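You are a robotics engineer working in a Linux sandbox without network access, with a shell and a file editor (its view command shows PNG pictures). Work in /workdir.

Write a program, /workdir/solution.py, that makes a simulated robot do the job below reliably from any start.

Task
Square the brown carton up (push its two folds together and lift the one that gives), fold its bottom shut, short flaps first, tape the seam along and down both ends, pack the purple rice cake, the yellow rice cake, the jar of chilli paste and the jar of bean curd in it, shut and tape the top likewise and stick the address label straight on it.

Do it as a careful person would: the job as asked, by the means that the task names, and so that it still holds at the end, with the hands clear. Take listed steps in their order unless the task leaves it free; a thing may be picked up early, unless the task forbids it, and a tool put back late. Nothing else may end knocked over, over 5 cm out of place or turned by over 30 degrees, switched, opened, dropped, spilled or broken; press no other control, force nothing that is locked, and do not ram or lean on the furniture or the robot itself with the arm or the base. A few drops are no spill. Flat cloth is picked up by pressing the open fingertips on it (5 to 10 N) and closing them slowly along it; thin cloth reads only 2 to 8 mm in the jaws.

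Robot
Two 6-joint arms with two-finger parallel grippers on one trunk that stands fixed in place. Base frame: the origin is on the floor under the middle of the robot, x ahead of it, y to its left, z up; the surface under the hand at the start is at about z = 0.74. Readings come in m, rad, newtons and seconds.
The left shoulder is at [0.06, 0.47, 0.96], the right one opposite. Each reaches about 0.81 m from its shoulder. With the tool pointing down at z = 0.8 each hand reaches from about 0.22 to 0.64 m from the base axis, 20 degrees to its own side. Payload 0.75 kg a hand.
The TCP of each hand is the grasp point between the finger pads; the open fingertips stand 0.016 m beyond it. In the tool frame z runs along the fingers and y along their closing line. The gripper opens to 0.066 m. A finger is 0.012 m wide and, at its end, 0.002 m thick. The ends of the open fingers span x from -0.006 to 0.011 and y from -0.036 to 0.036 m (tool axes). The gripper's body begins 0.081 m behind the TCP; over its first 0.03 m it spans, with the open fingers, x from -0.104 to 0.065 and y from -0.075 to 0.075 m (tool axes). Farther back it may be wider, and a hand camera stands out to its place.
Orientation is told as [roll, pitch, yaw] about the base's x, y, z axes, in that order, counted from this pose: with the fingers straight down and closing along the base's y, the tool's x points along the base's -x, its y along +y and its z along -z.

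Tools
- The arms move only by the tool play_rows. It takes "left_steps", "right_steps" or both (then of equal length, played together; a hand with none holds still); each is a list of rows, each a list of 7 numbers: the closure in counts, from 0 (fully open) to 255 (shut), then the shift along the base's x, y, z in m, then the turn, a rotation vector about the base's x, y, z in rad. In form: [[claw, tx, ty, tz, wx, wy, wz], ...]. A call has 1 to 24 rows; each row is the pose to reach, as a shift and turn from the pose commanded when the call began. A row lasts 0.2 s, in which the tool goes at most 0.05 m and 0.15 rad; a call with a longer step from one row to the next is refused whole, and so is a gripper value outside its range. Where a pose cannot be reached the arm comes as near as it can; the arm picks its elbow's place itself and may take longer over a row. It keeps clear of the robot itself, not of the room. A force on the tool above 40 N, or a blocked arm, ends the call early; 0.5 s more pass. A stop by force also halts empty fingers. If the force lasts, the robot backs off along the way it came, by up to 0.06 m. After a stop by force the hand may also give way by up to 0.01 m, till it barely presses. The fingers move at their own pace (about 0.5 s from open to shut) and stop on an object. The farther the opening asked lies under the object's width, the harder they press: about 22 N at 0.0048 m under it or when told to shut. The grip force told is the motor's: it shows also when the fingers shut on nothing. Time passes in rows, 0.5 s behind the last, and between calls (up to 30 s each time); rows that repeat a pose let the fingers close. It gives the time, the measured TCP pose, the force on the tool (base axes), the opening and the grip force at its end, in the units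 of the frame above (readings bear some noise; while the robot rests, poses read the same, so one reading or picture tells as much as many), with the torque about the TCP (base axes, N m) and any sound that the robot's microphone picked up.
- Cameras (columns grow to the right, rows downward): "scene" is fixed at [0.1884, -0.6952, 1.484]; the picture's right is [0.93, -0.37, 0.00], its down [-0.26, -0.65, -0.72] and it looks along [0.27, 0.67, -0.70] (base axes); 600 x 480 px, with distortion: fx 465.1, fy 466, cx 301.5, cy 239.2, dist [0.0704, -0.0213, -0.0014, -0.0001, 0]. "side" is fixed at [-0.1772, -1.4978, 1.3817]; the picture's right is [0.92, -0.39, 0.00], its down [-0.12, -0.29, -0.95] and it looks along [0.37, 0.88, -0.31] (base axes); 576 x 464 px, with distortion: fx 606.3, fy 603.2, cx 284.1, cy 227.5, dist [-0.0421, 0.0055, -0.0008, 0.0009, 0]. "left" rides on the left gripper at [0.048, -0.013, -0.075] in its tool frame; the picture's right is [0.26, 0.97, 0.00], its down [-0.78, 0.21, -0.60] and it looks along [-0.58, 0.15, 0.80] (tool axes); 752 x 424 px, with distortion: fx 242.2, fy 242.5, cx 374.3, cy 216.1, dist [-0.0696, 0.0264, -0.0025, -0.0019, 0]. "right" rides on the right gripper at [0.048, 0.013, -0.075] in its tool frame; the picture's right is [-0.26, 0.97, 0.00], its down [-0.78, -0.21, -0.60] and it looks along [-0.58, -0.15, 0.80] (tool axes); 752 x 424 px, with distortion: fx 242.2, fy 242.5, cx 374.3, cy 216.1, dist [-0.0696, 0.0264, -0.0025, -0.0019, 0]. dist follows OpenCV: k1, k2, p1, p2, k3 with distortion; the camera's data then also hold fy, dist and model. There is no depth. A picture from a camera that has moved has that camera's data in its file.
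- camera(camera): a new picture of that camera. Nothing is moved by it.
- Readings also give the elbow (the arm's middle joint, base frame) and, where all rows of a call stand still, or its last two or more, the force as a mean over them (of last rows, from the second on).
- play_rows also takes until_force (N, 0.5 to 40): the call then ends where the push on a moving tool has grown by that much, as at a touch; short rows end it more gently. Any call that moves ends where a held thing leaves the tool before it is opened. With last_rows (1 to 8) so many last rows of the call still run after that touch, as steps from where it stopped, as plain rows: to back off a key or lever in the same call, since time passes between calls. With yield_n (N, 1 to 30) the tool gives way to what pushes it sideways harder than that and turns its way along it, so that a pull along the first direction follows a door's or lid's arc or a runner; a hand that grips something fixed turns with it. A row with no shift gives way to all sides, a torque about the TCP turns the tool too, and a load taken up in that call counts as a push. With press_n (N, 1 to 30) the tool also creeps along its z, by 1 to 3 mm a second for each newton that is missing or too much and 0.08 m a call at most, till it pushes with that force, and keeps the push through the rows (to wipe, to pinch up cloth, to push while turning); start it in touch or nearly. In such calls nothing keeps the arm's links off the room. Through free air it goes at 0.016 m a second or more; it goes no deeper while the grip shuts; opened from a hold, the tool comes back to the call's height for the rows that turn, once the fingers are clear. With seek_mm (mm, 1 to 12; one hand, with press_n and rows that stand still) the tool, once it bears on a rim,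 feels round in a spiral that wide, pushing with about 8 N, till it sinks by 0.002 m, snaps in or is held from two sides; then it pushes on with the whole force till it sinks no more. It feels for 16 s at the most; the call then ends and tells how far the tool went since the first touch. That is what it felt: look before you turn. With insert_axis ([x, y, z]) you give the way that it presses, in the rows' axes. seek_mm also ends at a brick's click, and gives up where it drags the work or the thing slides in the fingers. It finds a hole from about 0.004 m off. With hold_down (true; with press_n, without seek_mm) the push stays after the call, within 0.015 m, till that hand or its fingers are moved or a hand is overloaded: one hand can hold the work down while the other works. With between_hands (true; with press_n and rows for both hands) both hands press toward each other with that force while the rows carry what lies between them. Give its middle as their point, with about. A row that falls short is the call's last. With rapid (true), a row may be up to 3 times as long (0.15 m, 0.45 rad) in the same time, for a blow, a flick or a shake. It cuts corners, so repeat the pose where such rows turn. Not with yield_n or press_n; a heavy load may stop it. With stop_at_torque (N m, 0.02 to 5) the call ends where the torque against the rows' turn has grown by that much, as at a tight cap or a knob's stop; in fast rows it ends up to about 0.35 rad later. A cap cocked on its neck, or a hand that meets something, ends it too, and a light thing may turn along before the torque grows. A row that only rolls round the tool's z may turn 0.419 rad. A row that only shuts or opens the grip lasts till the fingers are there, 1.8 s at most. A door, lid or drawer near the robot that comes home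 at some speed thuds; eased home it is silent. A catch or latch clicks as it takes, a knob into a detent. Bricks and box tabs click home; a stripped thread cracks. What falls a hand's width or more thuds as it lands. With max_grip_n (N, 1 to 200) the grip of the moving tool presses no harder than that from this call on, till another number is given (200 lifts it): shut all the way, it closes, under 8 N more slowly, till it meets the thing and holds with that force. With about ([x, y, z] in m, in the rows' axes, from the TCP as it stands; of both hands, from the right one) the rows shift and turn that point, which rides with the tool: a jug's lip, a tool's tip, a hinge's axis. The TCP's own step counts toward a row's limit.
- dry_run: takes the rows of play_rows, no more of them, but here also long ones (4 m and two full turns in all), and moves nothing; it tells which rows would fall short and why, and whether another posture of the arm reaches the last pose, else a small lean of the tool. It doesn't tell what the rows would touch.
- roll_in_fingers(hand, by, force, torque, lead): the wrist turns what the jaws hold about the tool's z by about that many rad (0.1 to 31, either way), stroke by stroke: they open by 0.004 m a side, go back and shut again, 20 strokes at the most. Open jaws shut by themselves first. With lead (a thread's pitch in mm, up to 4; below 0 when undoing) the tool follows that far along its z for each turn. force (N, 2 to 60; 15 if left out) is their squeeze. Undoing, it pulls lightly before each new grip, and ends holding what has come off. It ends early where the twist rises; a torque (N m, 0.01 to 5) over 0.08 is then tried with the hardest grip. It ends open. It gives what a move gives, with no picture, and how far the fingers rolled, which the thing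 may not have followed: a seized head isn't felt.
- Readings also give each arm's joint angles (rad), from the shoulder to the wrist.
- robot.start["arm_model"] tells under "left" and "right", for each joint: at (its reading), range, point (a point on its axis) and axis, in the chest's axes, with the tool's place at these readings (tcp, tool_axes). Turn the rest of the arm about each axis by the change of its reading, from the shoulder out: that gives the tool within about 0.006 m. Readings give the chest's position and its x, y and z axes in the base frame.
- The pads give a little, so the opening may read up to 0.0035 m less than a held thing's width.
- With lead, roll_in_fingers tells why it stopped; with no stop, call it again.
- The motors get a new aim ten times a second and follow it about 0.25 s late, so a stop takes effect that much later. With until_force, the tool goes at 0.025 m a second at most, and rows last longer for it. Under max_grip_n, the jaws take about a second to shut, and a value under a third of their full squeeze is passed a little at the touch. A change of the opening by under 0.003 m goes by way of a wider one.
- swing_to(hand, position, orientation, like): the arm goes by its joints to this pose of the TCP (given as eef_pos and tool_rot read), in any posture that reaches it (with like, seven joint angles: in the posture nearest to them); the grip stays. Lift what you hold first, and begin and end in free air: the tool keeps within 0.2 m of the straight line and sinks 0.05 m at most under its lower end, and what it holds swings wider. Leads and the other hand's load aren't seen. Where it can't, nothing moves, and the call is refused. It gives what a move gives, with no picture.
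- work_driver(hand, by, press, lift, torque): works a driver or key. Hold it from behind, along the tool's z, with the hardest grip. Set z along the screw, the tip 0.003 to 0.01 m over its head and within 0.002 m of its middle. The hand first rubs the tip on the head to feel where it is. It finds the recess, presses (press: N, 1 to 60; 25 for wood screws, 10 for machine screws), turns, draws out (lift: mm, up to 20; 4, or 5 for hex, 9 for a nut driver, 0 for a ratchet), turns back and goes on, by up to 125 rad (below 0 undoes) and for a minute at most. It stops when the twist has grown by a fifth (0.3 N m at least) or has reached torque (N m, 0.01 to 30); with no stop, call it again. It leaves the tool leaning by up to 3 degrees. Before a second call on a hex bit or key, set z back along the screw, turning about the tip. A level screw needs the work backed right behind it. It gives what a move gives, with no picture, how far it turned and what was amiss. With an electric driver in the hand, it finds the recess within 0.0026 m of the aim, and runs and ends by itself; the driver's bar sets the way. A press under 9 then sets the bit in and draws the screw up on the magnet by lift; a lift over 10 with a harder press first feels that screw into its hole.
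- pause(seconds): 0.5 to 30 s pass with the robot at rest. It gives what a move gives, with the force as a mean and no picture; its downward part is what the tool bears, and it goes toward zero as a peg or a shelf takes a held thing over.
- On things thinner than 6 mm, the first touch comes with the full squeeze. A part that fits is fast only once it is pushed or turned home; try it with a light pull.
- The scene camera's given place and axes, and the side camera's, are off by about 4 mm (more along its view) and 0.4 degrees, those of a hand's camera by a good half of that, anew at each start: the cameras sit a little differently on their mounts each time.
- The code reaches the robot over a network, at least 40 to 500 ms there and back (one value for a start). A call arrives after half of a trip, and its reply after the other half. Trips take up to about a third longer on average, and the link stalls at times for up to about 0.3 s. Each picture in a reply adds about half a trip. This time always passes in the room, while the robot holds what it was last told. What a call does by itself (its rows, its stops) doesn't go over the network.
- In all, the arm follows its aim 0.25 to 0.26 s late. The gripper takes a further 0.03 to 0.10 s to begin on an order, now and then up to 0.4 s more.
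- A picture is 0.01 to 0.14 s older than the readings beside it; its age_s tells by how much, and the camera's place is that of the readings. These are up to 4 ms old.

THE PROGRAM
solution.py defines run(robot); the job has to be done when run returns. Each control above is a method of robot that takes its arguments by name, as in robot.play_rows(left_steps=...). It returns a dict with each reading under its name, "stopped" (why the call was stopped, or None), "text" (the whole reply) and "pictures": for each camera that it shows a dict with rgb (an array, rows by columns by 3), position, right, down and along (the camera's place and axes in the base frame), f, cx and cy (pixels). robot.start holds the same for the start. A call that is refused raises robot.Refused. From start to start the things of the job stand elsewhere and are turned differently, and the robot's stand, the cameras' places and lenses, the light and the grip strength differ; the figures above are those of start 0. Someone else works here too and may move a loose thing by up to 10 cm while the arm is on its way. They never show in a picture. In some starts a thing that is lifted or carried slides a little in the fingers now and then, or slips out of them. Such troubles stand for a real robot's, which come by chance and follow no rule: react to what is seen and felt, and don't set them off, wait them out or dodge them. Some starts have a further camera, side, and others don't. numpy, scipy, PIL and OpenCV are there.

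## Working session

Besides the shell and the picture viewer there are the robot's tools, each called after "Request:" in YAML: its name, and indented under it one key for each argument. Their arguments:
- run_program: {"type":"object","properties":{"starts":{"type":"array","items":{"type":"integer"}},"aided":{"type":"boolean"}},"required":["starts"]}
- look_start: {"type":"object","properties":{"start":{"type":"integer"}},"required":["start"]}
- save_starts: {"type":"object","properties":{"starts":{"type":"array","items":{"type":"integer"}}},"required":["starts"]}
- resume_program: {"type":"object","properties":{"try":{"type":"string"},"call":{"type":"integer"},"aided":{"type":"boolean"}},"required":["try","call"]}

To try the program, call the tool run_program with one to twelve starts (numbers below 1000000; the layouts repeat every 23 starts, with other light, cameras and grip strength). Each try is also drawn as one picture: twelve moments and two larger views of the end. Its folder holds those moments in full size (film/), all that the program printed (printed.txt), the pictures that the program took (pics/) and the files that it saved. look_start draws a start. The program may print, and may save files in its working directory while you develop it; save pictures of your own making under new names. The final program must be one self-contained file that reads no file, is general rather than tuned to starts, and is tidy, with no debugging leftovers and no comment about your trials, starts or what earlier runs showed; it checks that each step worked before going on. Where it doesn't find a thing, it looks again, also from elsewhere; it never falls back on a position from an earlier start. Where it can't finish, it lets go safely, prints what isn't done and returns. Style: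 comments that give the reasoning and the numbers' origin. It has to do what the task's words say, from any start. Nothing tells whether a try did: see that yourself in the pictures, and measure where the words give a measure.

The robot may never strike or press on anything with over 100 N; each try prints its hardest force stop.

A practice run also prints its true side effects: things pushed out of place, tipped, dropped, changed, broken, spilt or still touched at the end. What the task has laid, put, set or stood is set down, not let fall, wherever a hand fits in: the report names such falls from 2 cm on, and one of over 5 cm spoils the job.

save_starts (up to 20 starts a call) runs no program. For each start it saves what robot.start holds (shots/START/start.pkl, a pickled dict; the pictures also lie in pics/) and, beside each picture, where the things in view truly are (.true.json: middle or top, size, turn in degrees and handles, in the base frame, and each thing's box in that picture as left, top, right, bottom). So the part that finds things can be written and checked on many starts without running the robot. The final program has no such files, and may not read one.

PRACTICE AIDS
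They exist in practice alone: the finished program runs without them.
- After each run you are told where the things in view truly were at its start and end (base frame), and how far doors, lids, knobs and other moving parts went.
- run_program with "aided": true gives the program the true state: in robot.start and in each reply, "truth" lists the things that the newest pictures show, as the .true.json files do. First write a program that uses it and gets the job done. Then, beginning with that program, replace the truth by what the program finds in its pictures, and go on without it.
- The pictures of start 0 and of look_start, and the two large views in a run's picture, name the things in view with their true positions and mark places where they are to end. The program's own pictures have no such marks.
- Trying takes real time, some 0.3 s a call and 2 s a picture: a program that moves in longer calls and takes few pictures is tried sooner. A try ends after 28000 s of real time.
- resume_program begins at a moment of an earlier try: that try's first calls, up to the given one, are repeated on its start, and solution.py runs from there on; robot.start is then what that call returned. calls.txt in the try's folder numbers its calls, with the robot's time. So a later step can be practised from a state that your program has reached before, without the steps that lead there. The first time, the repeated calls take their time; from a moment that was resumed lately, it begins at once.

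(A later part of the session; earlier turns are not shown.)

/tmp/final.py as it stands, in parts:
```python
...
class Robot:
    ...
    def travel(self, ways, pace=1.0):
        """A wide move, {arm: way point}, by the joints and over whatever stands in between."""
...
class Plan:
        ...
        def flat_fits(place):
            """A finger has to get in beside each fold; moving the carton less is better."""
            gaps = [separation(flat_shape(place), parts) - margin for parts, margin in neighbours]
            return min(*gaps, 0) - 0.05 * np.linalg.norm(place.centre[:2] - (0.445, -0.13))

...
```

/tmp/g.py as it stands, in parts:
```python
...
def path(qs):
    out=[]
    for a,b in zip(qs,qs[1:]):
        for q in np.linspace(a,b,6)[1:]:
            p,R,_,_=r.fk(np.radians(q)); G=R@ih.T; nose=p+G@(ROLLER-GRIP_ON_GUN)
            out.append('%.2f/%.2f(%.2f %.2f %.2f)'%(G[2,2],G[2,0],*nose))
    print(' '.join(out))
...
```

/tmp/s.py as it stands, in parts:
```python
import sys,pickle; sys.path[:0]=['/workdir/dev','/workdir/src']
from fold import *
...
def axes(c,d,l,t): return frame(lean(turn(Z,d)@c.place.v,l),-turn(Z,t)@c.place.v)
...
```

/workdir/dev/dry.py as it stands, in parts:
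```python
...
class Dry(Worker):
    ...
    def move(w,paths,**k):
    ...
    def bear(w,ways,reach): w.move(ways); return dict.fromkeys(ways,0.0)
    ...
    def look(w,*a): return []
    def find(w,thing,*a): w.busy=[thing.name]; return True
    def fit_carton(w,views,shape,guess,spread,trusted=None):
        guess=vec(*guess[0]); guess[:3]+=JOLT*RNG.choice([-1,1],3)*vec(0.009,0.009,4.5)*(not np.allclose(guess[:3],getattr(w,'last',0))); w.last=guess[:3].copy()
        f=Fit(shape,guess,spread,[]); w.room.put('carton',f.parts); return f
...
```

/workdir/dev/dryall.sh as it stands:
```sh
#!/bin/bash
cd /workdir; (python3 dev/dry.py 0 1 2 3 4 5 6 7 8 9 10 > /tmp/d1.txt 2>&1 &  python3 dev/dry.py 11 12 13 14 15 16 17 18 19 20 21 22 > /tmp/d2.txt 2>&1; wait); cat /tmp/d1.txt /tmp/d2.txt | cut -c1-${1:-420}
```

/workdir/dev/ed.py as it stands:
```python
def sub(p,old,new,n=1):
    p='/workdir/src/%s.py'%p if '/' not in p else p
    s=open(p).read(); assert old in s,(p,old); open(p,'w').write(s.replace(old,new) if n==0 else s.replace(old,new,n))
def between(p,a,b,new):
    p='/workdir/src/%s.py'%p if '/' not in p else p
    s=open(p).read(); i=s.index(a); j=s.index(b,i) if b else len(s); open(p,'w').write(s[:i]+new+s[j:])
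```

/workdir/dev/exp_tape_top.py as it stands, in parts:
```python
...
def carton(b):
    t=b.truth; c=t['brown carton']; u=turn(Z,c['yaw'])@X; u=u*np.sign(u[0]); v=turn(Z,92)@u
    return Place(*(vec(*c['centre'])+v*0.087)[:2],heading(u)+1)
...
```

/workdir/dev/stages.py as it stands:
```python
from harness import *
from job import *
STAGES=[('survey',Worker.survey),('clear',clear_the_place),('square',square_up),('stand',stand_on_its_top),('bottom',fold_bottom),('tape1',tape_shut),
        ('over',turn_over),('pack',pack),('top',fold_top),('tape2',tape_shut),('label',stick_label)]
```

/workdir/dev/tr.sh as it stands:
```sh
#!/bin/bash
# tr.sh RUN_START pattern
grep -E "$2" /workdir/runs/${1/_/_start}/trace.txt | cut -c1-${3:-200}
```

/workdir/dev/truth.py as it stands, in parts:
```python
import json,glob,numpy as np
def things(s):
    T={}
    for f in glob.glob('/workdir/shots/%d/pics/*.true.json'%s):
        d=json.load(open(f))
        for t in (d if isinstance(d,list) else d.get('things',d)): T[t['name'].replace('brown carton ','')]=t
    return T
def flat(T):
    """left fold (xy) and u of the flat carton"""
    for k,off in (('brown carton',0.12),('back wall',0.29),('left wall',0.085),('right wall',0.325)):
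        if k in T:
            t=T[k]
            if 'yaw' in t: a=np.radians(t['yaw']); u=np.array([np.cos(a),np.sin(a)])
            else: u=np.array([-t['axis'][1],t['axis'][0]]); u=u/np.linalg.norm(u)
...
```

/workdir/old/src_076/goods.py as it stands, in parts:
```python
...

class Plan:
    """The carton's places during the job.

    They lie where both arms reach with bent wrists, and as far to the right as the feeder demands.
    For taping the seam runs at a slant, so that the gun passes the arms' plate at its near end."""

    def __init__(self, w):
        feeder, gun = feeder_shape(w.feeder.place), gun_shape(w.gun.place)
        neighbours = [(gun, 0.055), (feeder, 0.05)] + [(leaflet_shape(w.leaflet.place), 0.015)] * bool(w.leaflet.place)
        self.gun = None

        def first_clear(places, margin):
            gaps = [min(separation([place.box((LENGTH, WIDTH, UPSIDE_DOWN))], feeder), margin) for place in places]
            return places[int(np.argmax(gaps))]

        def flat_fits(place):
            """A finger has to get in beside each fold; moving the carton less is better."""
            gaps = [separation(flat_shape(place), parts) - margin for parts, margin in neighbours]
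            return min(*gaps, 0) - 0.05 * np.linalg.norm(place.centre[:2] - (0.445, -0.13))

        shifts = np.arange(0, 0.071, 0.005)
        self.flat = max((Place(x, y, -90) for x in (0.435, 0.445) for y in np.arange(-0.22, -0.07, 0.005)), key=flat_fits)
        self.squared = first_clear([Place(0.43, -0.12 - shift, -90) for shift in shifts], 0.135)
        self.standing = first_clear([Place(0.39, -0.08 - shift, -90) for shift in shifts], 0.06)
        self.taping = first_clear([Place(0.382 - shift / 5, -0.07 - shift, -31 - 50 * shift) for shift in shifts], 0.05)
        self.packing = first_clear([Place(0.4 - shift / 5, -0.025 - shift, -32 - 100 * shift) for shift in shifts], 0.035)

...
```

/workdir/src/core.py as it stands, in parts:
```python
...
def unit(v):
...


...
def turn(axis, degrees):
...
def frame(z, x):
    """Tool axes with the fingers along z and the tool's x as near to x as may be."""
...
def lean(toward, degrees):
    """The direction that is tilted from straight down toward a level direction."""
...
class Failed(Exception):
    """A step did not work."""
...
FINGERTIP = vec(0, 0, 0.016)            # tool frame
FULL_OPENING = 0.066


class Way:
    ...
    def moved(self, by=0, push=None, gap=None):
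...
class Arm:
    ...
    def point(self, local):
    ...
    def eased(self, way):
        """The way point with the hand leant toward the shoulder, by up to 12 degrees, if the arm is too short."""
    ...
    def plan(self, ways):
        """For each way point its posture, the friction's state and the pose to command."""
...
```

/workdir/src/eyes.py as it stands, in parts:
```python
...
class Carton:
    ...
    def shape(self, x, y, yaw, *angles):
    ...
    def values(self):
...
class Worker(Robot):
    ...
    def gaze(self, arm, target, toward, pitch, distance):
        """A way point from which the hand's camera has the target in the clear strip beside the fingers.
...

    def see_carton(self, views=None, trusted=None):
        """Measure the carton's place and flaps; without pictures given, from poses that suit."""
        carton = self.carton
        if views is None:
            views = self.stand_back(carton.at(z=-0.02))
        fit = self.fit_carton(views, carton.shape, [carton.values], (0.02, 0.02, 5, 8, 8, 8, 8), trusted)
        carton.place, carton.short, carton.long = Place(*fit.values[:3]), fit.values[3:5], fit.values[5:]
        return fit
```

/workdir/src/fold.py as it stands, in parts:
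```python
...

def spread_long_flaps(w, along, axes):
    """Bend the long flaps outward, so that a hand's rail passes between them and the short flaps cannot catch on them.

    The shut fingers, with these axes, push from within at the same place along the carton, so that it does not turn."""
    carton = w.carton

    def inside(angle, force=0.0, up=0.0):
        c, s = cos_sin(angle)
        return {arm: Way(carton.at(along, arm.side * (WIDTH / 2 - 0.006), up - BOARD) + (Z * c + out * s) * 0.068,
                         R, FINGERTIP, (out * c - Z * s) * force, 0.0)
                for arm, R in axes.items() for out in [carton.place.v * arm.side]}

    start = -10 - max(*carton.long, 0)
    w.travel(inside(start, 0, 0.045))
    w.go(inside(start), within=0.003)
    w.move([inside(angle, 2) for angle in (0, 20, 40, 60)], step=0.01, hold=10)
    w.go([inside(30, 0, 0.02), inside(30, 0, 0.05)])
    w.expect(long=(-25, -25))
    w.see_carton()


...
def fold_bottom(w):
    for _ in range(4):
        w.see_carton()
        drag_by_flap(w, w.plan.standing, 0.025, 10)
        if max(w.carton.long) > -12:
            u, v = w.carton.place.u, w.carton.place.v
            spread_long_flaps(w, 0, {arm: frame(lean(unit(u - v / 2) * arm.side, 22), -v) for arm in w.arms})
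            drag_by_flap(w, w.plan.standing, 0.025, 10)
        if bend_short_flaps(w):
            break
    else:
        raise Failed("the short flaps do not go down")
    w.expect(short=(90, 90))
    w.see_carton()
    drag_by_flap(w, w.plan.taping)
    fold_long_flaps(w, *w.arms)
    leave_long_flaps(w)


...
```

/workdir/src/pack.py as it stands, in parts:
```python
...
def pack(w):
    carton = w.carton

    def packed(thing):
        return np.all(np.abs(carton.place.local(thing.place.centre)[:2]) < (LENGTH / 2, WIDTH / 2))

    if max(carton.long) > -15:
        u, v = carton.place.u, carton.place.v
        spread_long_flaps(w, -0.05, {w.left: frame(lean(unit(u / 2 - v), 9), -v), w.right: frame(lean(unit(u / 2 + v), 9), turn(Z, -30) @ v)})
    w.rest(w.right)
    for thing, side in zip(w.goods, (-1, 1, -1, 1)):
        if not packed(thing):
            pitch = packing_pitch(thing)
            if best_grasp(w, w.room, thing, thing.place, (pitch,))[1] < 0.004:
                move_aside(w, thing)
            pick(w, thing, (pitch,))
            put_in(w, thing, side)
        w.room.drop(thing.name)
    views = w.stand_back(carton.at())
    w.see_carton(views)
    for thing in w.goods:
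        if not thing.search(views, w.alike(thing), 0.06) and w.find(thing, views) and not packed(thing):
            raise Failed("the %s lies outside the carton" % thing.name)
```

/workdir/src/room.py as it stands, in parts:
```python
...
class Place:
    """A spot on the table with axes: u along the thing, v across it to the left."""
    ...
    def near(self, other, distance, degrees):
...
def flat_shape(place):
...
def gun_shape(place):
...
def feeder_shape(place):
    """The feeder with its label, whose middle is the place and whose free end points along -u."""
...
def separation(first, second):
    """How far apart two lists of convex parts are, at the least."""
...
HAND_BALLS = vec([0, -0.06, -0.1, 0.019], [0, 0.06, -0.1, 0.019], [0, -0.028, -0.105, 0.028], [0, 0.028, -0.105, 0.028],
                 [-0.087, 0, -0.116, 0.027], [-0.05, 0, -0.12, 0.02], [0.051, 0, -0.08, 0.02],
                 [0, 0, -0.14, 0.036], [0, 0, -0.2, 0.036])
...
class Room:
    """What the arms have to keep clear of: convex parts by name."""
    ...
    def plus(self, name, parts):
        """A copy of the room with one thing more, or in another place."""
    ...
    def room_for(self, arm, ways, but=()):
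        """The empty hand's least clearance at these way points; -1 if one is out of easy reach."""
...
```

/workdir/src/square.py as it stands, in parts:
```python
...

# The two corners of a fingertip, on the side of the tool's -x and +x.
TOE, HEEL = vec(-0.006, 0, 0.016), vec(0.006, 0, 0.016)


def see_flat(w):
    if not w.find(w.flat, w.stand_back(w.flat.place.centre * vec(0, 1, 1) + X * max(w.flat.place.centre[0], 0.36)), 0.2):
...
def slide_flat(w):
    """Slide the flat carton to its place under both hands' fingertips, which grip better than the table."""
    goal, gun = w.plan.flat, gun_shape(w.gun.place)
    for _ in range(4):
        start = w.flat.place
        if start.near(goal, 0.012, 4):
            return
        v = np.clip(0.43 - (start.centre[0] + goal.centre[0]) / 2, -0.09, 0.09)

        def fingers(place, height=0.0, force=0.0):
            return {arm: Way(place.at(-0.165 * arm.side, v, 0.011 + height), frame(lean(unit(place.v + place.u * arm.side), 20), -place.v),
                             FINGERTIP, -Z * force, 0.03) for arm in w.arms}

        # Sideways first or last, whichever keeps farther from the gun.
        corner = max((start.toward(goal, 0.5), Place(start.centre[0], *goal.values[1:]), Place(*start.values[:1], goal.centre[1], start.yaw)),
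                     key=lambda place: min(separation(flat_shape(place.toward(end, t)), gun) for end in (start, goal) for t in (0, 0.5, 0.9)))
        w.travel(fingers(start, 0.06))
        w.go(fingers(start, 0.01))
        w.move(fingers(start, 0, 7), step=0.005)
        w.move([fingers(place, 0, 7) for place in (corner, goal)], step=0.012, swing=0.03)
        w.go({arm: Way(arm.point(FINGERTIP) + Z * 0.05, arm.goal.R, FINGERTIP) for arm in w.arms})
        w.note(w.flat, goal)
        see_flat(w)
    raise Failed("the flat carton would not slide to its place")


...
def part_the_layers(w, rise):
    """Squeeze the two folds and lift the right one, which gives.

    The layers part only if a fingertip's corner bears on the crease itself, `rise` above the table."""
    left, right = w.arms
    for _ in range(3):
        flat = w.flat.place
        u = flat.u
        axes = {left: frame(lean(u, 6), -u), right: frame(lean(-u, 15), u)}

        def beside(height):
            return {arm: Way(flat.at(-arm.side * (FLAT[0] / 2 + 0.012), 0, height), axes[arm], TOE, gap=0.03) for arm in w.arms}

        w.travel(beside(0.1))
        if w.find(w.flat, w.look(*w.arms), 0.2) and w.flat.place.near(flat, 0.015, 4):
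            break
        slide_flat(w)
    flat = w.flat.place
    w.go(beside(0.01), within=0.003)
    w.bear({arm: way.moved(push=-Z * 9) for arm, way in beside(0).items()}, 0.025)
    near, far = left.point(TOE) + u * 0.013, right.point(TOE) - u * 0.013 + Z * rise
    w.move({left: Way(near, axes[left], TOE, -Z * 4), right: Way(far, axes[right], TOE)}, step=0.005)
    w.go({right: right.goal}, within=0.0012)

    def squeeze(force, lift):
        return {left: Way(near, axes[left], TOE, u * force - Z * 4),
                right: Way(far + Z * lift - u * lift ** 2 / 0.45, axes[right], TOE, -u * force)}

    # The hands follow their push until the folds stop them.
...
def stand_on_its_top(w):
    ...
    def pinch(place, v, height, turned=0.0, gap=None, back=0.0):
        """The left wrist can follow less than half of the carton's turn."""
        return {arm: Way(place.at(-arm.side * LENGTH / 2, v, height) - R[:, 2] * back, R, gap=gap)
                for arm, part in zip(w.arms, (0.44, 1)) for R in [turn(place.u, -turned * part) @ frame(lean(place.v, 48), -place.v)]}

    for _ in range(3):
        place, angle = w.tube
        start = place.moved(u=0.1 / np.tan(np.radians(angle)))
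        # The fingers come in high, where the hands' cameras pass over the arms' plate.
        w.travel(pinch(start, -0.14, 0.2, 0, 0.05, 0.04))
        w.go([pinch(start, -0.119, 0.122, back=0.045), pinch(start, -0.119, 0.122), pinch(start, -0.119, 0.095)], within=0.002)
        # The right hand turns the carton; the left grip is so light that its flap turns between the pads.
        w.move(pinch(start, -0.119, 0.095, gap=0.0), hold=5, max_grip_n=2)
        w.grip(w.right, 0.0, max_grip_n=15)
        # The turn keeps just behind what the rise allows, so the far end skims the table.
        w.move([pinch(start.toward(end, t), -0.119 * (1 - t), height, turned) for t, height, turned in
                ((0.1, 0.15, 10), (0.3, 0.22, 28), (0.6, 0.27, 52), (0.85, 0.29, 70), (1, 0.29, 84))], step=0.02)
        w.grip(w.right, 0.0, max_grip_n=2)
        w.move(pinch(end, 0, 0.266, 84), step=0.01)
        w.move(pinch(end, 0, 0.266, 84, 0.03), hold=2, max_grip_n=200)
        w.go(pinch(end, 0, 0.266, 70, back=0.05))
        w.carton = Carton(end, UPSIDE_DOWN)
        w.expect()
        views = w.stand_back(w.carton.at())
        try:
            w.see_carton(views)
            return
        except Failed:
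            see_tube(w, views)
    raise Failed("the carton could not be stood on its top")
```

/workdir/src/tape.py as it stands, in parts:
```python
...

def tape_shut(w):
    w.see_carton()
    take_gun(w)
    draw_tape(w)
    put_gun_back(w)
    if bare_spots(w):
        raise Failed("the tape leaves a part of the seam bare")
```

```bash
cd /workdir; cat > /tmp/e3.py <<'E'
import sys; sys.path.insert(0,'/workdir/dev')
from ed import *
sub('fold','def spread_long_flaps(w, along, axes):','def spread_long_flaps(w, along, hands):')
sub('fold','The shut fingers, with these axes, push from within at the same place along the carton, so that it does not turn.','`hands` tells for each arm the side of its flap and its tool axes. Both push from within at the\n    same place along the carton, so that it does not turn.')
sub('fold','arm.side * (WIDTH / 2 - 0.006), up','side * (WIDTH / 2 - 0.006), up')
sub('fold','for arm, R in axes.items() for out in [carton.place.v * arm.side]}','for arm, (side, R) in hands.items() for out in [carton.place.v * side]}')
sub('fold','{arm: frame(lean(unit(u - v / 2) * arm.side, 22), -v) for arm in w.arms})','{w.left: (-1, frame(lean(unit(u + v / 2), 43), turn(Z, 30) @ -v)), w.right: (1, frame(lean(unit(v - u * 0.6), 27), -v))})')
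sub('pack','{w.left: frame(lean(unit(u / 2 - v), 9), -v), w.right: frame(lean(unit(u / 2 + v), 9), turn(Z, -30) @ v)})','{w.left: (1, frame(lean(unit(u / 2 - v), 9), -v)),\n                                     w.right: (-1, frame(lean(unit(u / 2 + v), 9), turn(Z, -30) @ v))})')
sub('eyes','''    def see_carton(self, views=None, trusted=None):
        """Measure the carton's place and flaps; without pictures given, from poses that suit."""''','''    def see_carton(self, views=None, long=()):
        """Measure the carton's place and flaps; without pictures given, from poses that suit.

        `long` lists further angles at which the long flaps may stand."""''')
sub('eyes','''        fit = self.fit_carton(views, carton.shape, [carton.values], (0.02, 0.02, 5, 8, 8, 8, 8), trusted)
''','''        guesses = [carton.values] + [(*carton.values[:5], angle, angle) for angle in long if abs(angle - np.mean(carton.long)) > 10]
        fit = self.fit_carton(views, carton.shape, guesses, (0.02, 0.02, 5, 8, 8, 8, 8))
''')
sub('tape','''def tape_shut(w):
    w.see_carton()''','''def tape_shut(w):
    w.see_carton(long=(52, 90))''')
sub('tape','''    w.see_carton(views)
    w.travel({w.left: w.gaze(w.left, carton.at(-LENGTH / 2)''','''    w.see_carton(views, long=(52,))
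    if min(carton.long) < 70:
        raise Failed("the tape does not hold the flaps down")
    w.travel({w.left: w.gaze(w.left, carton.at(-LENGTH / 2)''')
E
python3 /tmp/e3.py; grep -n "see_carton(.*left)\|see_carton(.*trusted\|see_carton(.*right)" src/*.py; JOLT=1 dev/dryall.sh 2>&1 | tail -30 | cut -c1-200; dev/tr.sh 076_2 'find (flat|label)|part_the_layers:(5|6[0-5])|raise_the|slide_flat:3[0-9]|!' 150 | head -40
```

```text
0 t=799 flat -0.13 pack -0.025 |
1 t=859 flat -0.09 pack -0.025 | stand_on_its_top/l/slab -8
2 t=92 flat -0.17 pack -0.075 FAILED square Failed('the left hand cannot reach [ 0.462 -0.056  0.759]') ['square:200', 'square:163', 'square:137'] | part_the_layers/l/feeder -5 square_up/l/feeder -5
3 t=840 flat -0.10 pack -0.025 route drag_by_flap r 12 |
4 t=827 flat -0.07 pack -0.025 |
5 t=824 flat -0.13 pack -0.025 route drag_by_flap r 12 |
6 t=837 flat -0.13 pack -0.025 |
7 t=875 flat -0.13 pack -0.025 | stand_on_its_top/r/slab -27
8 t=842 flat -0.13 pack -0.025 |
9 t=825 flat -0.13 pack -0.025 | stand_on_its_top/r/slab -9
10 t=880 flat -0.13 pack -0.025 |
11 t=815 flat -0.07 pack -0.025 | stand_on_its_top/l/slab -8
12 t=850 flat -0.18 pack -0.025 route drag_by_flap r 12 | stand_on_its_top/l/slab -18
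13 t=861 flat -0.07 pack -0.025 route drag_by_flap r 12 | slide_flat/r/gun -5 part_the_layers/r/gun -9
14 t=838 flat -0.15 pack -0.025 | stand_on_its_top/r/slab -27
15 t=834 flat -0.12 pack -0.025 |
16 t=807 flat -0.09 pack -0.025 | stand_on_its_top/r/slab -27
17 t=841 flat -0.07 pack -0.025 | part_the_layers/r/gun -6
18 t=793 flat -0.13 pack -0.025 | stand_on_its_top/l/slab -26
19 t=819 flat -0.13 pack -0.025 route drag_by_flap r 12 |
20 t=819 flat -0.07 pack -0.025 | stand_on_its_top/l/slab -8
21 t=829 flat -0.13 pack -0.025 | stand_on_its_top/l/slab -26
22 t=833 flat -0.13 pack -0.025 |
   6 find flat carton [  0.4   -0.15 -86.29] err 7,4,2 1001/0.95
   6 find label feeder [ 0.39  0.15 18.95] err -18,6,2 726/0.79
  57 #30 slide_flat:30 l p398.6,11.8,810.8 e-1,0,0 F2,0,1 w30 | r p419.8,-318.9,808.6 e-1,-1,-2 F0,-1,1 w30
  58 #31 slide_flat:31 l p398.4,11.8,760.6 e-1,0,0 F0,-1,1 w30 | r p419.0,-319.1,759.8 e-2,-1,-1 F1,0,1 w30
  60 #32 slide_flat:32 l p398.9,11.5,758.2 e0,0,7 F-4,6,21 w30 | r p420.2,-319.8,757.2 e0,-2,6 F-10,-6,33 w30
  62 #33 slide_flat:33 l p450.1,0.1,753.4 e0,5,2 F-9,12,17 w30 | r p452.8,-332.1,759.9 e3,3,9 F-11,-3,28 w29
  63 #34 slide_flat:34 l p448.1,2.6,795.8 e-2,3,-8 F2,-3,-1 w30 | r p452.1,-333.1,808.6 e-1,-1,-1 F0,0,-2 w30
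  66 find flat carton [  0.44  -0.17 -90.17] err 3,4,1 438/1.00
  70 #39 part_the_layers:59 l p443.2,56.7,839.8 e0,3,0 F-1,0,1 w30 | r p442.6,-382.7,838.2 e1,1,-2 F-2,0,0 w30
  70 find flat carton [  0.44  -0.17 -89.98] err 5,2,1 470/0.95
  74 #43 part_the_layers:64 l p447.1,48.3,763.3 e3,-3,13 F-1,1,12 w30 | r p442.6,-386.0,748.1 e-2,0,-2 F0,0,1 w30
  75 #44 part_the_layers:64 l p448.1,46.2,762.8 e4,-5,13 F-1,2,21 w30
  76 #45 part_the_layers:64 l p448.1,46.2,762.5 e4,-5,12 F1,0,21 w29 | r p441.5,-387.0,747.3 e-3,-1,-3 F-1,0,-3 w30
  77 #46 part_the_layers:64 l p448.2,46.2,762.5 e4,-5,12 F2,-3,23 w29 | r p447.0,-386.0,751.9 e3,0,2 F-1,0,-2 w30
  78 #47 part_the_layers:65 l p448.9,44.8,762.0 e5,-6,22 F-1,1,34 w30 | r p448.9,-386.2,744.2 e5,0,4 F-6,-3,17 w29
  79 #48 part_the_layers:65 l p446.7,46.2,761.5 e2,-5,0 F10,-12,9 w28 | r p447.7,-385.8,745.3 e3,0,1 F0,-1,2 w30
  91 #57 raise_the_walls:129 l p434.1,48.2,739.8 e-1,0,-3 F4,0,6 w30 | r p453.1,-348.2,818.7 e4,-3,4 F0,-7,0 w30
  92 #58 raise_the_walls:129 l p447.4,37.0,739.9 e12,19,-2 F-7,17,18 w29 | r p450.5,-359.5,838.7 e2,4,4 F1,-4,-1 w30
  94 ! raise_the_walls:129 stopped in row 3 (left hand): the force on the tool passed its limit at 40 N (the readings are from after the stop); the co
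  94 #59 raise_the_walls:129 l p448.1,25.4,756.3 e0,0,0 F-2,2,2 w32 | r p451.0,-377.8,861.2 e0,0,0 F-1,0,1 w30
  94 (raise_the_walls:130) the carton jammed as it was raised
 112 #73 slide_flat:30 l p428.6,-22.4,813.8 e-2,0,3 F1,-1,1 w30 | r p445.0,-351.2,810.7 e1,1,0 F1,0,2 w30
 114 #74 slide_flat:31 l p428.7,-21.9,762.9 e-2,1,2 F0,0,1 w30 | r p444.7,-352.5,760.8 e1,0,0 F1,-1,1 w30
 115 #75 slide_flat:32 l p428.8,-21.6,758.6 e-2,1,8 F-5,4,18 w30 | r p444.6,-353.5,757.0 e0,-1,6 F-9,-4,26 w30
 117 #76 slide_flat:33 l p422.0,-6.2,755.4 e-1,-1,4 F3,-4,6 w29 | r p435.1,-338.5,760.6 e13,-4,10 F7,-3,10 w30
 118 #77 slide_flat:34 l p420.5,-4.4,803.8 e-1,2,-2 F0,0,-2 w30 | r p436.4,-336.8,810.6 e1,2,0 F0,0,-2 w30
 121 find flat carton [  0.44  -0.16 -88.98] err 3,4,1 436/0.99
 126 #82 part_the_layers:59 l p441.1,57.1,841.7 e0,2,2 F1,-1,1 w30 | r p449.9,-379.6,840.5 e1,2,0 F-3,1,-1 w30
 126 find flat carton [  0.45  -0.17 -88.89] err 5,2,1 473/0.95
 129 #86 part_the_layers:64 l p445.4,49.3,764.8 e2,-4,15 F-1,0,6 w29 | r p450.7,-381.6,750.6 e-1,2,1 F0,-1,1 w30
 130 #87 part_the_layers:64 l p445.9,48.7,764.0 e3,-5,14 F-2,3,16 w30
 131 #88 part_the_layers:64 l p446.2,48.3,763.8 e3,-5,14 F-2,-1,19 w30
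 132 #89 part_the_layers:64 l p446.2,48.1,764.0 e3,-5,14 F0,-2,19 w30
 133 #90 part_the_layers:65 l p447.5,47.4,763.6 e4,-6,24 F-2,1,35 w30 | r p452.0,-382.8,744.4 e1,1,4 F-5,-2,21 w29
 134 #91 part_the_layers:65 l p444.1,49.7,763.1 e1,-4,-1 F8,-11,7 w29 | r p450.9,-382.5,745.2 e-1,1,1 F2,2,5 w30
 156 find flat carton [  0.44  -0.13 -86.24] err 2,2,1 411/0.99
 161 #109 slide_flat:30 l p415.6,36.2,815.2 e-2,0,4 F2,-2,-1 w30 | r p437.9,-292.1,810.1 e-1,1,-1 F0,0,1 w30
 162 #110 slide_flat:31 l p419.6,29.3,777.2 e2,-6,16 F0,-4,11 w29 | r p440.0,-292.0,761.3 e1,1,0 F0,1,1 w30
 164 #111 slide_flat:32 l p420.6,28.0,775.6 e3,-8,25 F-4,4,27 w29 | r p439.3,-292.6,755.4 e0,1,4 F-6,-4,24 w30
 165 #112 slide_flat:33 l p432.8,-1.3,754.6 e1,4,4 F-2,6,11 w30 | r p435.0,-321.1,760.5 e3,14,10 F2,6,12 w29
```

```bash
cd /workdir; python3 - <<'E'
import sys; sys.path[:0]=['/workdir/dev','/workdir/src']
from truth import things
T=things(2)
for k,t in (T.items() if isinstance(T,dict) else enumerate(T)):
    if any(n in str(t.get('name')) for n in ('feeder','label','gun')): print({a:b for a,b in t.items() if a!='box'})
E
python3 dev/show.py 076_2 | tr ' ' '\n' | head -30 | tr '\n' ' '; ls runs/076_start2/film | head -14 | tr '\n' ' '; ls shots/2/pics
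```

```text
{'name': 'address label', 'centre': [0.411, 0.146, 0.815], 'size': [0.076, 0.114, 0.0], 'yaw': -73.0, 'tilt': 0, 'foot_top_z': [0.814, 0.816]}
{'name': 'red tape gun', 'centre': [0.474, -0.486, 0.769], 'size': [0.307, 0.125, 0.058], 'yaw': -4.0, 'tilt': 0, 'foot_top_z': [0.74, 0.798], 'handles': [[0.38, -0.497, 0.769]]}
{'name': 'label feeder', 'centre': [0.436, 0.154, 0.777], 'size': [0.12, 0.118, 0.075], 'yaw': -73.0, 'tilt': 0, 'foot_top_z': [0.74, 0.815]}
000s 000l 000r 000_side 002l 003r 006l 007r 008s 011l 023l 045s 046l 047r 049s 050l 051r 073s 074l 075r 085s 086l 087r 096s 097l 098r 100s 101l 102r 126s 00_0s.png 01_36s.png 02_71s.png 03_100s.png 04_126s.png 05_171s.png 06_235s.png 07_300s.png 08_354s.png 09_405s.png 10_418s.png 11_431s.png 000_left.json
000_left.png
000_left.true.json
000_right.json
000_right.png
000_right.true.json
000_scene.json
000_scene.png
000_scene.true.json
000_side.json
000_side.png
000_side.true.json
```

```bash
cd /workdir; python3 - <<'E'
from PIL import Image
a=Image.open('runs/076_start2/film/02_71s.png'); b=Image.open('runs/076_start2/pics/050_left.png'); print(a.size,b.size)
im=Image.new('RGB',(a.width+b.width,max(a.height,b.height))); im.paste(a,(0,0)); im.paste(b,(a.width,0)); im.save('pics/t.png')
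E
```

```text
(640, 400) (752, 424)
```

View /workdir/pics/t.png

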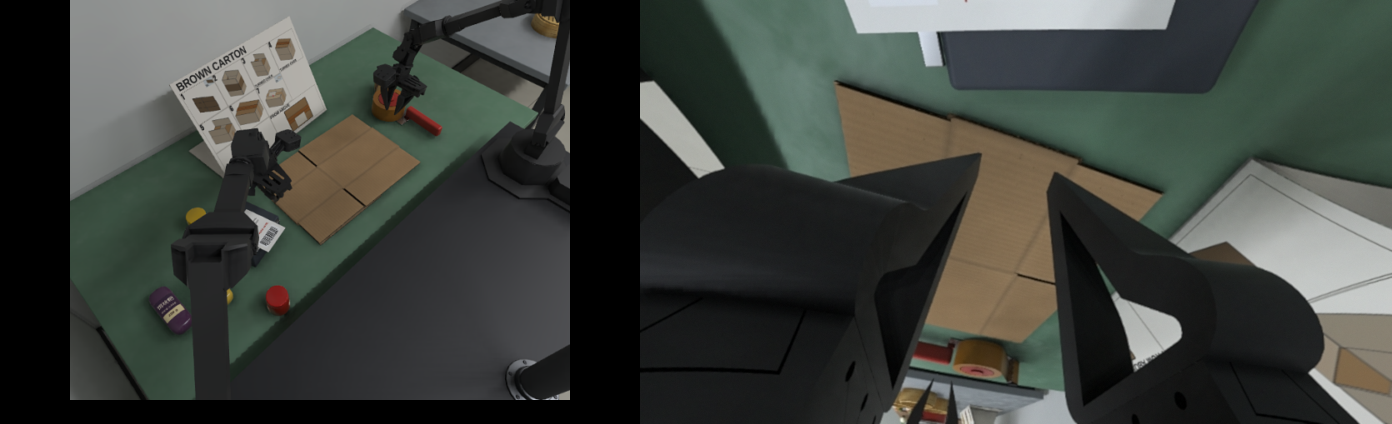

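```bash
cd /workdir; sed -n 126,204p src/room.py; sed -n 80,110p dev/dry.py
```

```text
def arm_shape(arm):
    """Boxes round the fingers, the hand and the forearm."""
    p, R, places, _ = arm.fk(arm.q)
    elbow, wrist = places[2:4]
    return [box(p - R[:, 2] * 0.03, R, (0.03, 0.09, 0.09)), box(p + R @ vec(-0.02, 0, -0.145), R, (0.17, 0.15, 0.13)),
            box((elbow + wrist) / 2, frame(wrist - elbow, X + Z), (0.06, 0.06, FOREARM + 0.06))]


class Room:
    """What the arms have to keep clear of: convex parts by name."""

    def __init__(self):
        self.faces = {}
        self.put("slab", [SLAB])

    def plus(self, name, parts):
        """A copy of the room with one thing more, or in another place."""
        room = copy.copy(self)
        room.faces = dict(self.faces)
        room.put(name, parts)
        return room

    def put(self, name, parts):
        self.faces[name] = [ConvexHull(points).equations for points in parts]

    def drop(self, name):
        self.faces.pop(name, None)

    def distance(self, points, but=()):
        """How far each point is, at the least, from the nearest part."""
        return np.min([(points @ faces[:, :3].T + faces[:, 3]).max(axis=1)
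                       for name, parts in self.faces.items() if name not in but for faces in parts], axis=0)

    def clearance(self, arm, q, gap=None, but=(), loaded=True):
        """The least distance between the room and the forearm, the hand or what it carries."""
        p, R, places, _ = arm.fk(q)
        finger = FINGER_BALLS + vec(0, (arm.gap if gap is None else gap) / 2, 0, 0)
        balls = np.vstack([HAND_BALLS, finger, finger * vec(1, -1, 1, 1), arm.carried[:None if loaded else 0]])
        points = np.vstack([p + balls[:, :3] @ R.T, np.linspace(places[3], places[2], 6)[1:]])
        distance = np.minimum(self.distance(points, but), points[:, 2] - TABLE + 0.02)
        return (distance - np.append(balls[:, 3], [0.032] * 5)).min()

    def room_for(self, arm, ways, but=()):
        """The empty hand's least clearance at these way points; -1 if one is out of easy reach."""
        try:
            return min(self.clearance(arm, arm.posture(way, 0.12), way.gap, but, False) for way in ways)
        except Failed:
            return -1.0

    def route(self, arm, way, margin=0.03):
        """Postures from the arm's present one to the way point: up, across and down as far as needed."""
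        start, end = arm.q_goal, arm.posture(arm.eased(way))

        def lifted(q, height):
            p, R, places, _ = arm.fk(q)
            wrist = places[3] + Z * height - arm.shoulder
            room = np.sqrt(max(0.585 ** 2 - wrist[2] ** 2, 0)) / np.hypot(*wrist[:2])
            return arm.nearest(p + Z * height - wrist * vec(1, 1, 0) * max(1 - room, 0), R, q) if height else q

        def least(a, b):
            count = int(np.abs(b - a).max() / 0.06) + 2
            return min(self.clearance(arm, q) for q in np.linspace(a, b, count))

        def shortfall(a, b, *ends):
            """By how much the leg comes nearer to things than the margin, or than its fixed ends are."""
            return max(min([margin] + [self.clearance(arm, q) - 0.003 for q in ends]) - least(a, b), 0)

        heights = (0, 0.04, 0.08, 0.13, 0.19, 0.26)
        ups, downs = ([(h, top, shortfall(q, top, q)) for h in heights for top in [lifted(q, h)] if top is not None]
                      for q in (start, end))
        best = (np.inf, None)
        for (h0, q0, miss0), (h1, q1, miss1) in sorted(itertools.product(ups, downs), key=lambda pair: pair[0][0] + pair[1][0]):
            if miss0 + miss1 < best[0]:
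                miss = miss0 + miss1 + shortfall(q0, q1, *[q for h, q in ((h0, q0), (h1, q1)) if not h])
                best = min(best, (miss + 0.002 * (h0 + h1) * (miss > 0), [start, q0, q1, end]), key=lambda entry: entry[0])
        self.miss = best[0]  # dev
        return best[1]
if __name__=='__main__':
  for s in [int(a) for a in sys.argv[1:]] or range(23):
    P=layout(s); w=Dry(Fake(s)); w.worst={}; w.busy=[]; w.table=P['table']; NOTES=[]
    for k,t in w.things.items():
        if P[k] is not None: w.note(t,Place(*P[k]))
    for name,f in STAGES[1:]:
        try: f(w)
        except Exception as e:
            NOTES.append('FAILED %s %r %s'%(name,e,['%s:%d'%(os.path.basename(f.filename)[:-3],f.lineno) for f in traceback.extract_tb(e.__traceback__)][1:4])); break
    print(s,'t=%.0f'%w.robot.t,'flat %.2f'%w.plan.flat.centre[1],'pack %.3f'%w.plan.packing.centre[1],*NOTES,'|',*['%s/%s/%s %d'%(*k,d*1e3) for k,d in w.worst.items() if d<-0.005],flush=True)
```

```bash
cd /workdir; cat > /tmp/e4.py <<'E'
import sys; sys.path.insert(0,'/workdir/dev')
from ed import *
sub('room','[0.051, 0, -0.08, 0.02]','[0.052, 0, -0.077, 0.022]')
sub('square','''# The two corners of a fingertip, on the side of the tool's -x and +x.
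TOE, HEEL = vec(-0.006, 0, 0.016), vec(0.006, 0, 0.016)


''','''
''')
sub('core','FULL_OPENING = 0.066\n','''TOE, HEEL = FINGERTIP - X * 0.006, FINGERTIP + X * 0.006        # its two corners
FULL_OPENING = 0.066
''')
sub('goods','''class Plan:''','''def beside_the_folds(w, flat, height=0.0):
    """Fingertips that stand ready to squeeze the flat carton from both sides."""
    return {arm: Way(flat.at(-arm.side * (FLAT[0] / 2 + 0.012), 0, height), frame(lean(inward, tilt), -inward), TOE, gap=0.03)
            for arm, tilt in zip(w.arms, (6, 15)) for inward in [flat.u * arm.side]}


class Plan:''')
between('goods','        feeder, gun = feeder_shape','        self.gun = None','''        feeder, neighbours = feeder_shape(w.feeder.place), Room()
        fixed = [part for thing in (w.feeder, w.gun, w.leaflet) if thing.place for part in thing.shape(thing.place)]
        neighbours.put("fixed", fixed)
''')
between('goods','        def flat_fits(place):','        self.squared =','''        def flat_fits(place):
            """Both hands have to get in beside the folds; apart from that, the usual place is best."""
            gaps = [neighbours.room_for(arm, [arm.eased(way)]) for arm, way in beside_the_folds(w, place).items()]
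            unusual = np.linalg.norm((place.values - (0.445, -0.13, -90)) * (2, 1, 0.006))
            return min(*gaps, separation(flat_shape(place), fixed) - 0.005, 0.02) - 0.05 * unusual

        shifts = np.arange(0, 0.071, 0.005)
        self.flat = max(itertools.starmap(Place, itertools.product((0.42, 0.432, 0.445), np.arange(-0.22, -0.07, 0.0075), (-100, -95, -90, -85))),
                        key=flat_fits)
''')
between('square','''    for _ in range(3):
        flat = w.flat.place
        u = flat.u''','    near, far = left.point(TOE)','''    for _ in range(3):
        planned = w.flat.place
        w.travel(beside_the_folds(w, planned, 0.1))
        if w.find(w.flat, w.look(*w.arms), 0.2) and w.flat.place.near(planned, 0.015, 4):
            break
        slide_flat(w)
    flat = w.flat.place
    u, ready = flat.u, beside_the_folds(w, flat)
    axes = {arm: way.R for arm, way in ready.items()}
    w.go(beside_the_folds(w, flat, 0.01), within=0.003)
    w.bear({arm: way.moved(push=-Z * 9) for arm, way in ready.items()}, 0.014)
''')
sub('square','if start.near(goal, 0.012, 4):','if start.near(goal, 0.012, 4) and room_for_hands(start) > min(room_for_hands(goal) - 0.005, 0.006):')
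sub('square','''    goal, gun = w.plan.flat, gun_shape(w.gun.place)
    for _ in range(4):''','''    goal, gun = w.plan.flat, gun_shape(w.gun.place)

    def room_for_hands(place):
        return min(w.room.room_for(arm, [arm.eased(way)], [w.flat.name]) for arm, way in beside_the_folds(w, place).items())

    for _ in range(4):''')
sub('square','''        def fingers(place, height=0.0, force=0.0):
            return {arm: Way(place.at(-0.165 * arm.side, v,''','''        def fingers(place, height=0.0, force=0.0):
            return {arm: Way(place.at(-apart * arm.side, v,''')
sub('square','''        # Sideways first or last''','''        for apart in (0.165, 0.14, 0.115):
            if all(w.room.room_for(arm, [arm.eased(way)], [w.flat.name]) > 0.012 for arm, way in fingers(start).items()):
                break
        # Sideways first or last''')
sub('square','''        w.move(fingers(start, 0, 7), step=0.005)
        w.move([fingers(place, 0, 7) for place in (corner, goal)], step=0.012, swing=0.03)''','''        sunk = w.bear(fingers(start, 0.004, 6), 0.02)
        w.move([{arm: way.moved(-Z * (sunk[arm] + 0.002)) for arm, way in fingers(place, 0.004, 6).items()} for place in (corner, goal)],
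               step=0.012, swing=0.03)''')
sub('square','''    raise Failed("the flat carton would not slide to its place")''','''    if not w.flat.place.near(goal, 0.015, 5):
        raise Failed("the flat carton would not slide to its place")''')
sub('square','''        # The fingers come in high, where the hands' cameras pass over the arms' plate.
        w.travel(pinch(start, -0.14, 0.2, 0, 0.05, 0.04))
        w.go([pinch(start, -0.119, 0.122, back=0.045), pinch(start, -0.119, 0.122), pinch(start, -0.119, 0.095)], within=0.002)''',
'''        # The hands' cameras stand out 0.095 m behind the pinch and have to stay in front of the arms' plate;
        # so the fingers also come in high.
        grip = np.clip(SLAB[:, 0].max() + 0.105 - start.centre[0] + abs(start.u[0]) * LENGTH / 2, -0.119, -0.09)
        w.travel(pinch(start, -0.14, 0.2, 0, 0.05, 0.04))
        w.go([pinch(start, -0.119, 0.126, back=0.045), pinch(start, grip, 0.126), pinch(start, grip, 0.095)], within=0.002)''')
sub('square','pinch(start, -0.119, 0.095, gap=0.0)','pinch(start, grip, 0.095, gap=0.0)')
sub('square','-0.119 * (1 - t), height, turned)','grip * (1 - t), height - t * (grip + 0.119), turned)')
sub('square','''        w.move(pinch(end, 0, 0.266, 84), step=0.01)
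        w.move(pinch(end, 0, 0.266, 84, 0.03), hold=2, max_grip_n=200)
        w.go(pinch(end, 0, 0.266, 70, back=0.05))''','''        standing = HEIGHT / 2 + FLAP + 0.0055 - grip
        w.move(pinch(end, 0, standing, 84), step=0.01)
        w.move(pinch(end, 0, standing, 84, 0.03), hold=2, max_grip_n=200)
        w.go(pinch(end, 0, standing, 70, back=0.169 + grip))''')
sub('/workdir/dev/dry.py',"'flat %.2f'%w.plan.flat.centre[1]","'flat %s %d'%(w.plan.flat.values.round(3),1e3*min(Room().plus('f',feeder_shape(Place(*P['label feeder']))+gun_shape(Place(*P['tape gun']))).room_for(a,[a.eased(x)]) for a,x in beside_the_folds(w,w.plan.flat).items()))")
E
python3 /tmp/e4.py; JOLT=1 dev/dryall.sh 2>&1 | tail -30 | cut -c1-220
```

```text
0 t=805 flat [  0.42  -0.13 -95.  ] 16 pack -0.025 | stand_on_its_top/r/slab -30
1 t=867 flat [   0.42    -0.092 -100.   ] 16 pack -0.025 route drag_by_flap r 12 | stand_on_its_top/r/slab -8
2 t=551 flat [  0.445  -0.205 -95.   ] 2 pack -0.075 FAILED pack Failed('the left hand cannot reach [ 0.47  -0.106  0.789]') ['pack:46', 'pack:19', 'dry:39'] | pick/l/feeder -12
3 t=847 flat [  0.432  -0.107 -95.   ] 16 pack -0.025 route drag_by_flap r 12 | stand_on_its_top/r/slab -8
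4 t=856 flat [   0.42    -0.077 -100.   ] 12 pack -0.025 | stand_on_its_top/r/slab -32
5 t=826 flat [  0.445  -0.13  -90.   ] 16 pack -0.025 |
6 t=838 flat [  0.445  -0.13  -90.   ] 16 pack -0.025 route drag_by_flap r 12 |
7 t=872 flat [   0.42    -0.167 -100.   ] 16 pack -0.025 route drag_by_flap r 12 | stand_on_its_top/r/slab -8
8 t=839 flat [  0.432  -0.175 -95.   ] 16 pack -0.025 route drag_by_flap r 12 | stand_on_its_top/r/slab -8
9 t=839 flat [   0.42   -0.13 -100.  ] 16 pack -0.025 | stand_on_its_top/r/slab -35
10 t=878 flat [   0.432   -0.145 -100.   ] 16 pack -0.025 route drag_by_flap r 12 | stand_on_its_top/r/slab -6
11 t=811 flat [  0.42   -0.077 -85.   ] 3 pack -0.025 | stand_on_its_top/l/slab -8
12 t=853 flat [  0.42   -0.122 -85.   ] 7 pack -0.025 | stand_on_its_top/l/slab -8
13 t=842 flat [   0.42    -0.077 -100.   ] 6 pack -0.025 route drag_by_flap r 12 | stand_on_its_top/r/slab -8
14 t=833 flat [  0.445  -0.13  -90.   ] 16 pack -0.025 |
15 t=838 flat [  0.432  -0.1   -90.   ] 16 pack -0.025 |
16 t=816 flat [   0.42    -0.092 -100.   ] 14 pack -0.025 route drag_by_flap r 12 | stand_on_its_top/r/slab -6
17 t=844 flat [   0.42    -0.077 -100.   ] 7 pack -0.025 | stand_on_its_top/r/slab -33
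18 t=793 flat [  0.42   -0.167 -95.   ] 16 pack -0.025 |
19 t=826 flat [   0.42   -0.13 -100.  ] 16 pack -0.025 route drag_by_flap r 12 | stand_on_its_top/r/slab -6
20 t=809 flat [  0.432  -0.092 -90.   ] 16 pack -0.025 | stand_on_its_top/l/slab -9 stand_on_its_top/r/slab -9
21 t=823 flat [  0.432  -0.145 -95.   ] 16 pack -0.025 route drag_by_flap r 12 | stand_on_its_top/r/slab -8
22 t=837 flat [   0.42    -0.152 -100.   ] 16 pack -0.025 |
```

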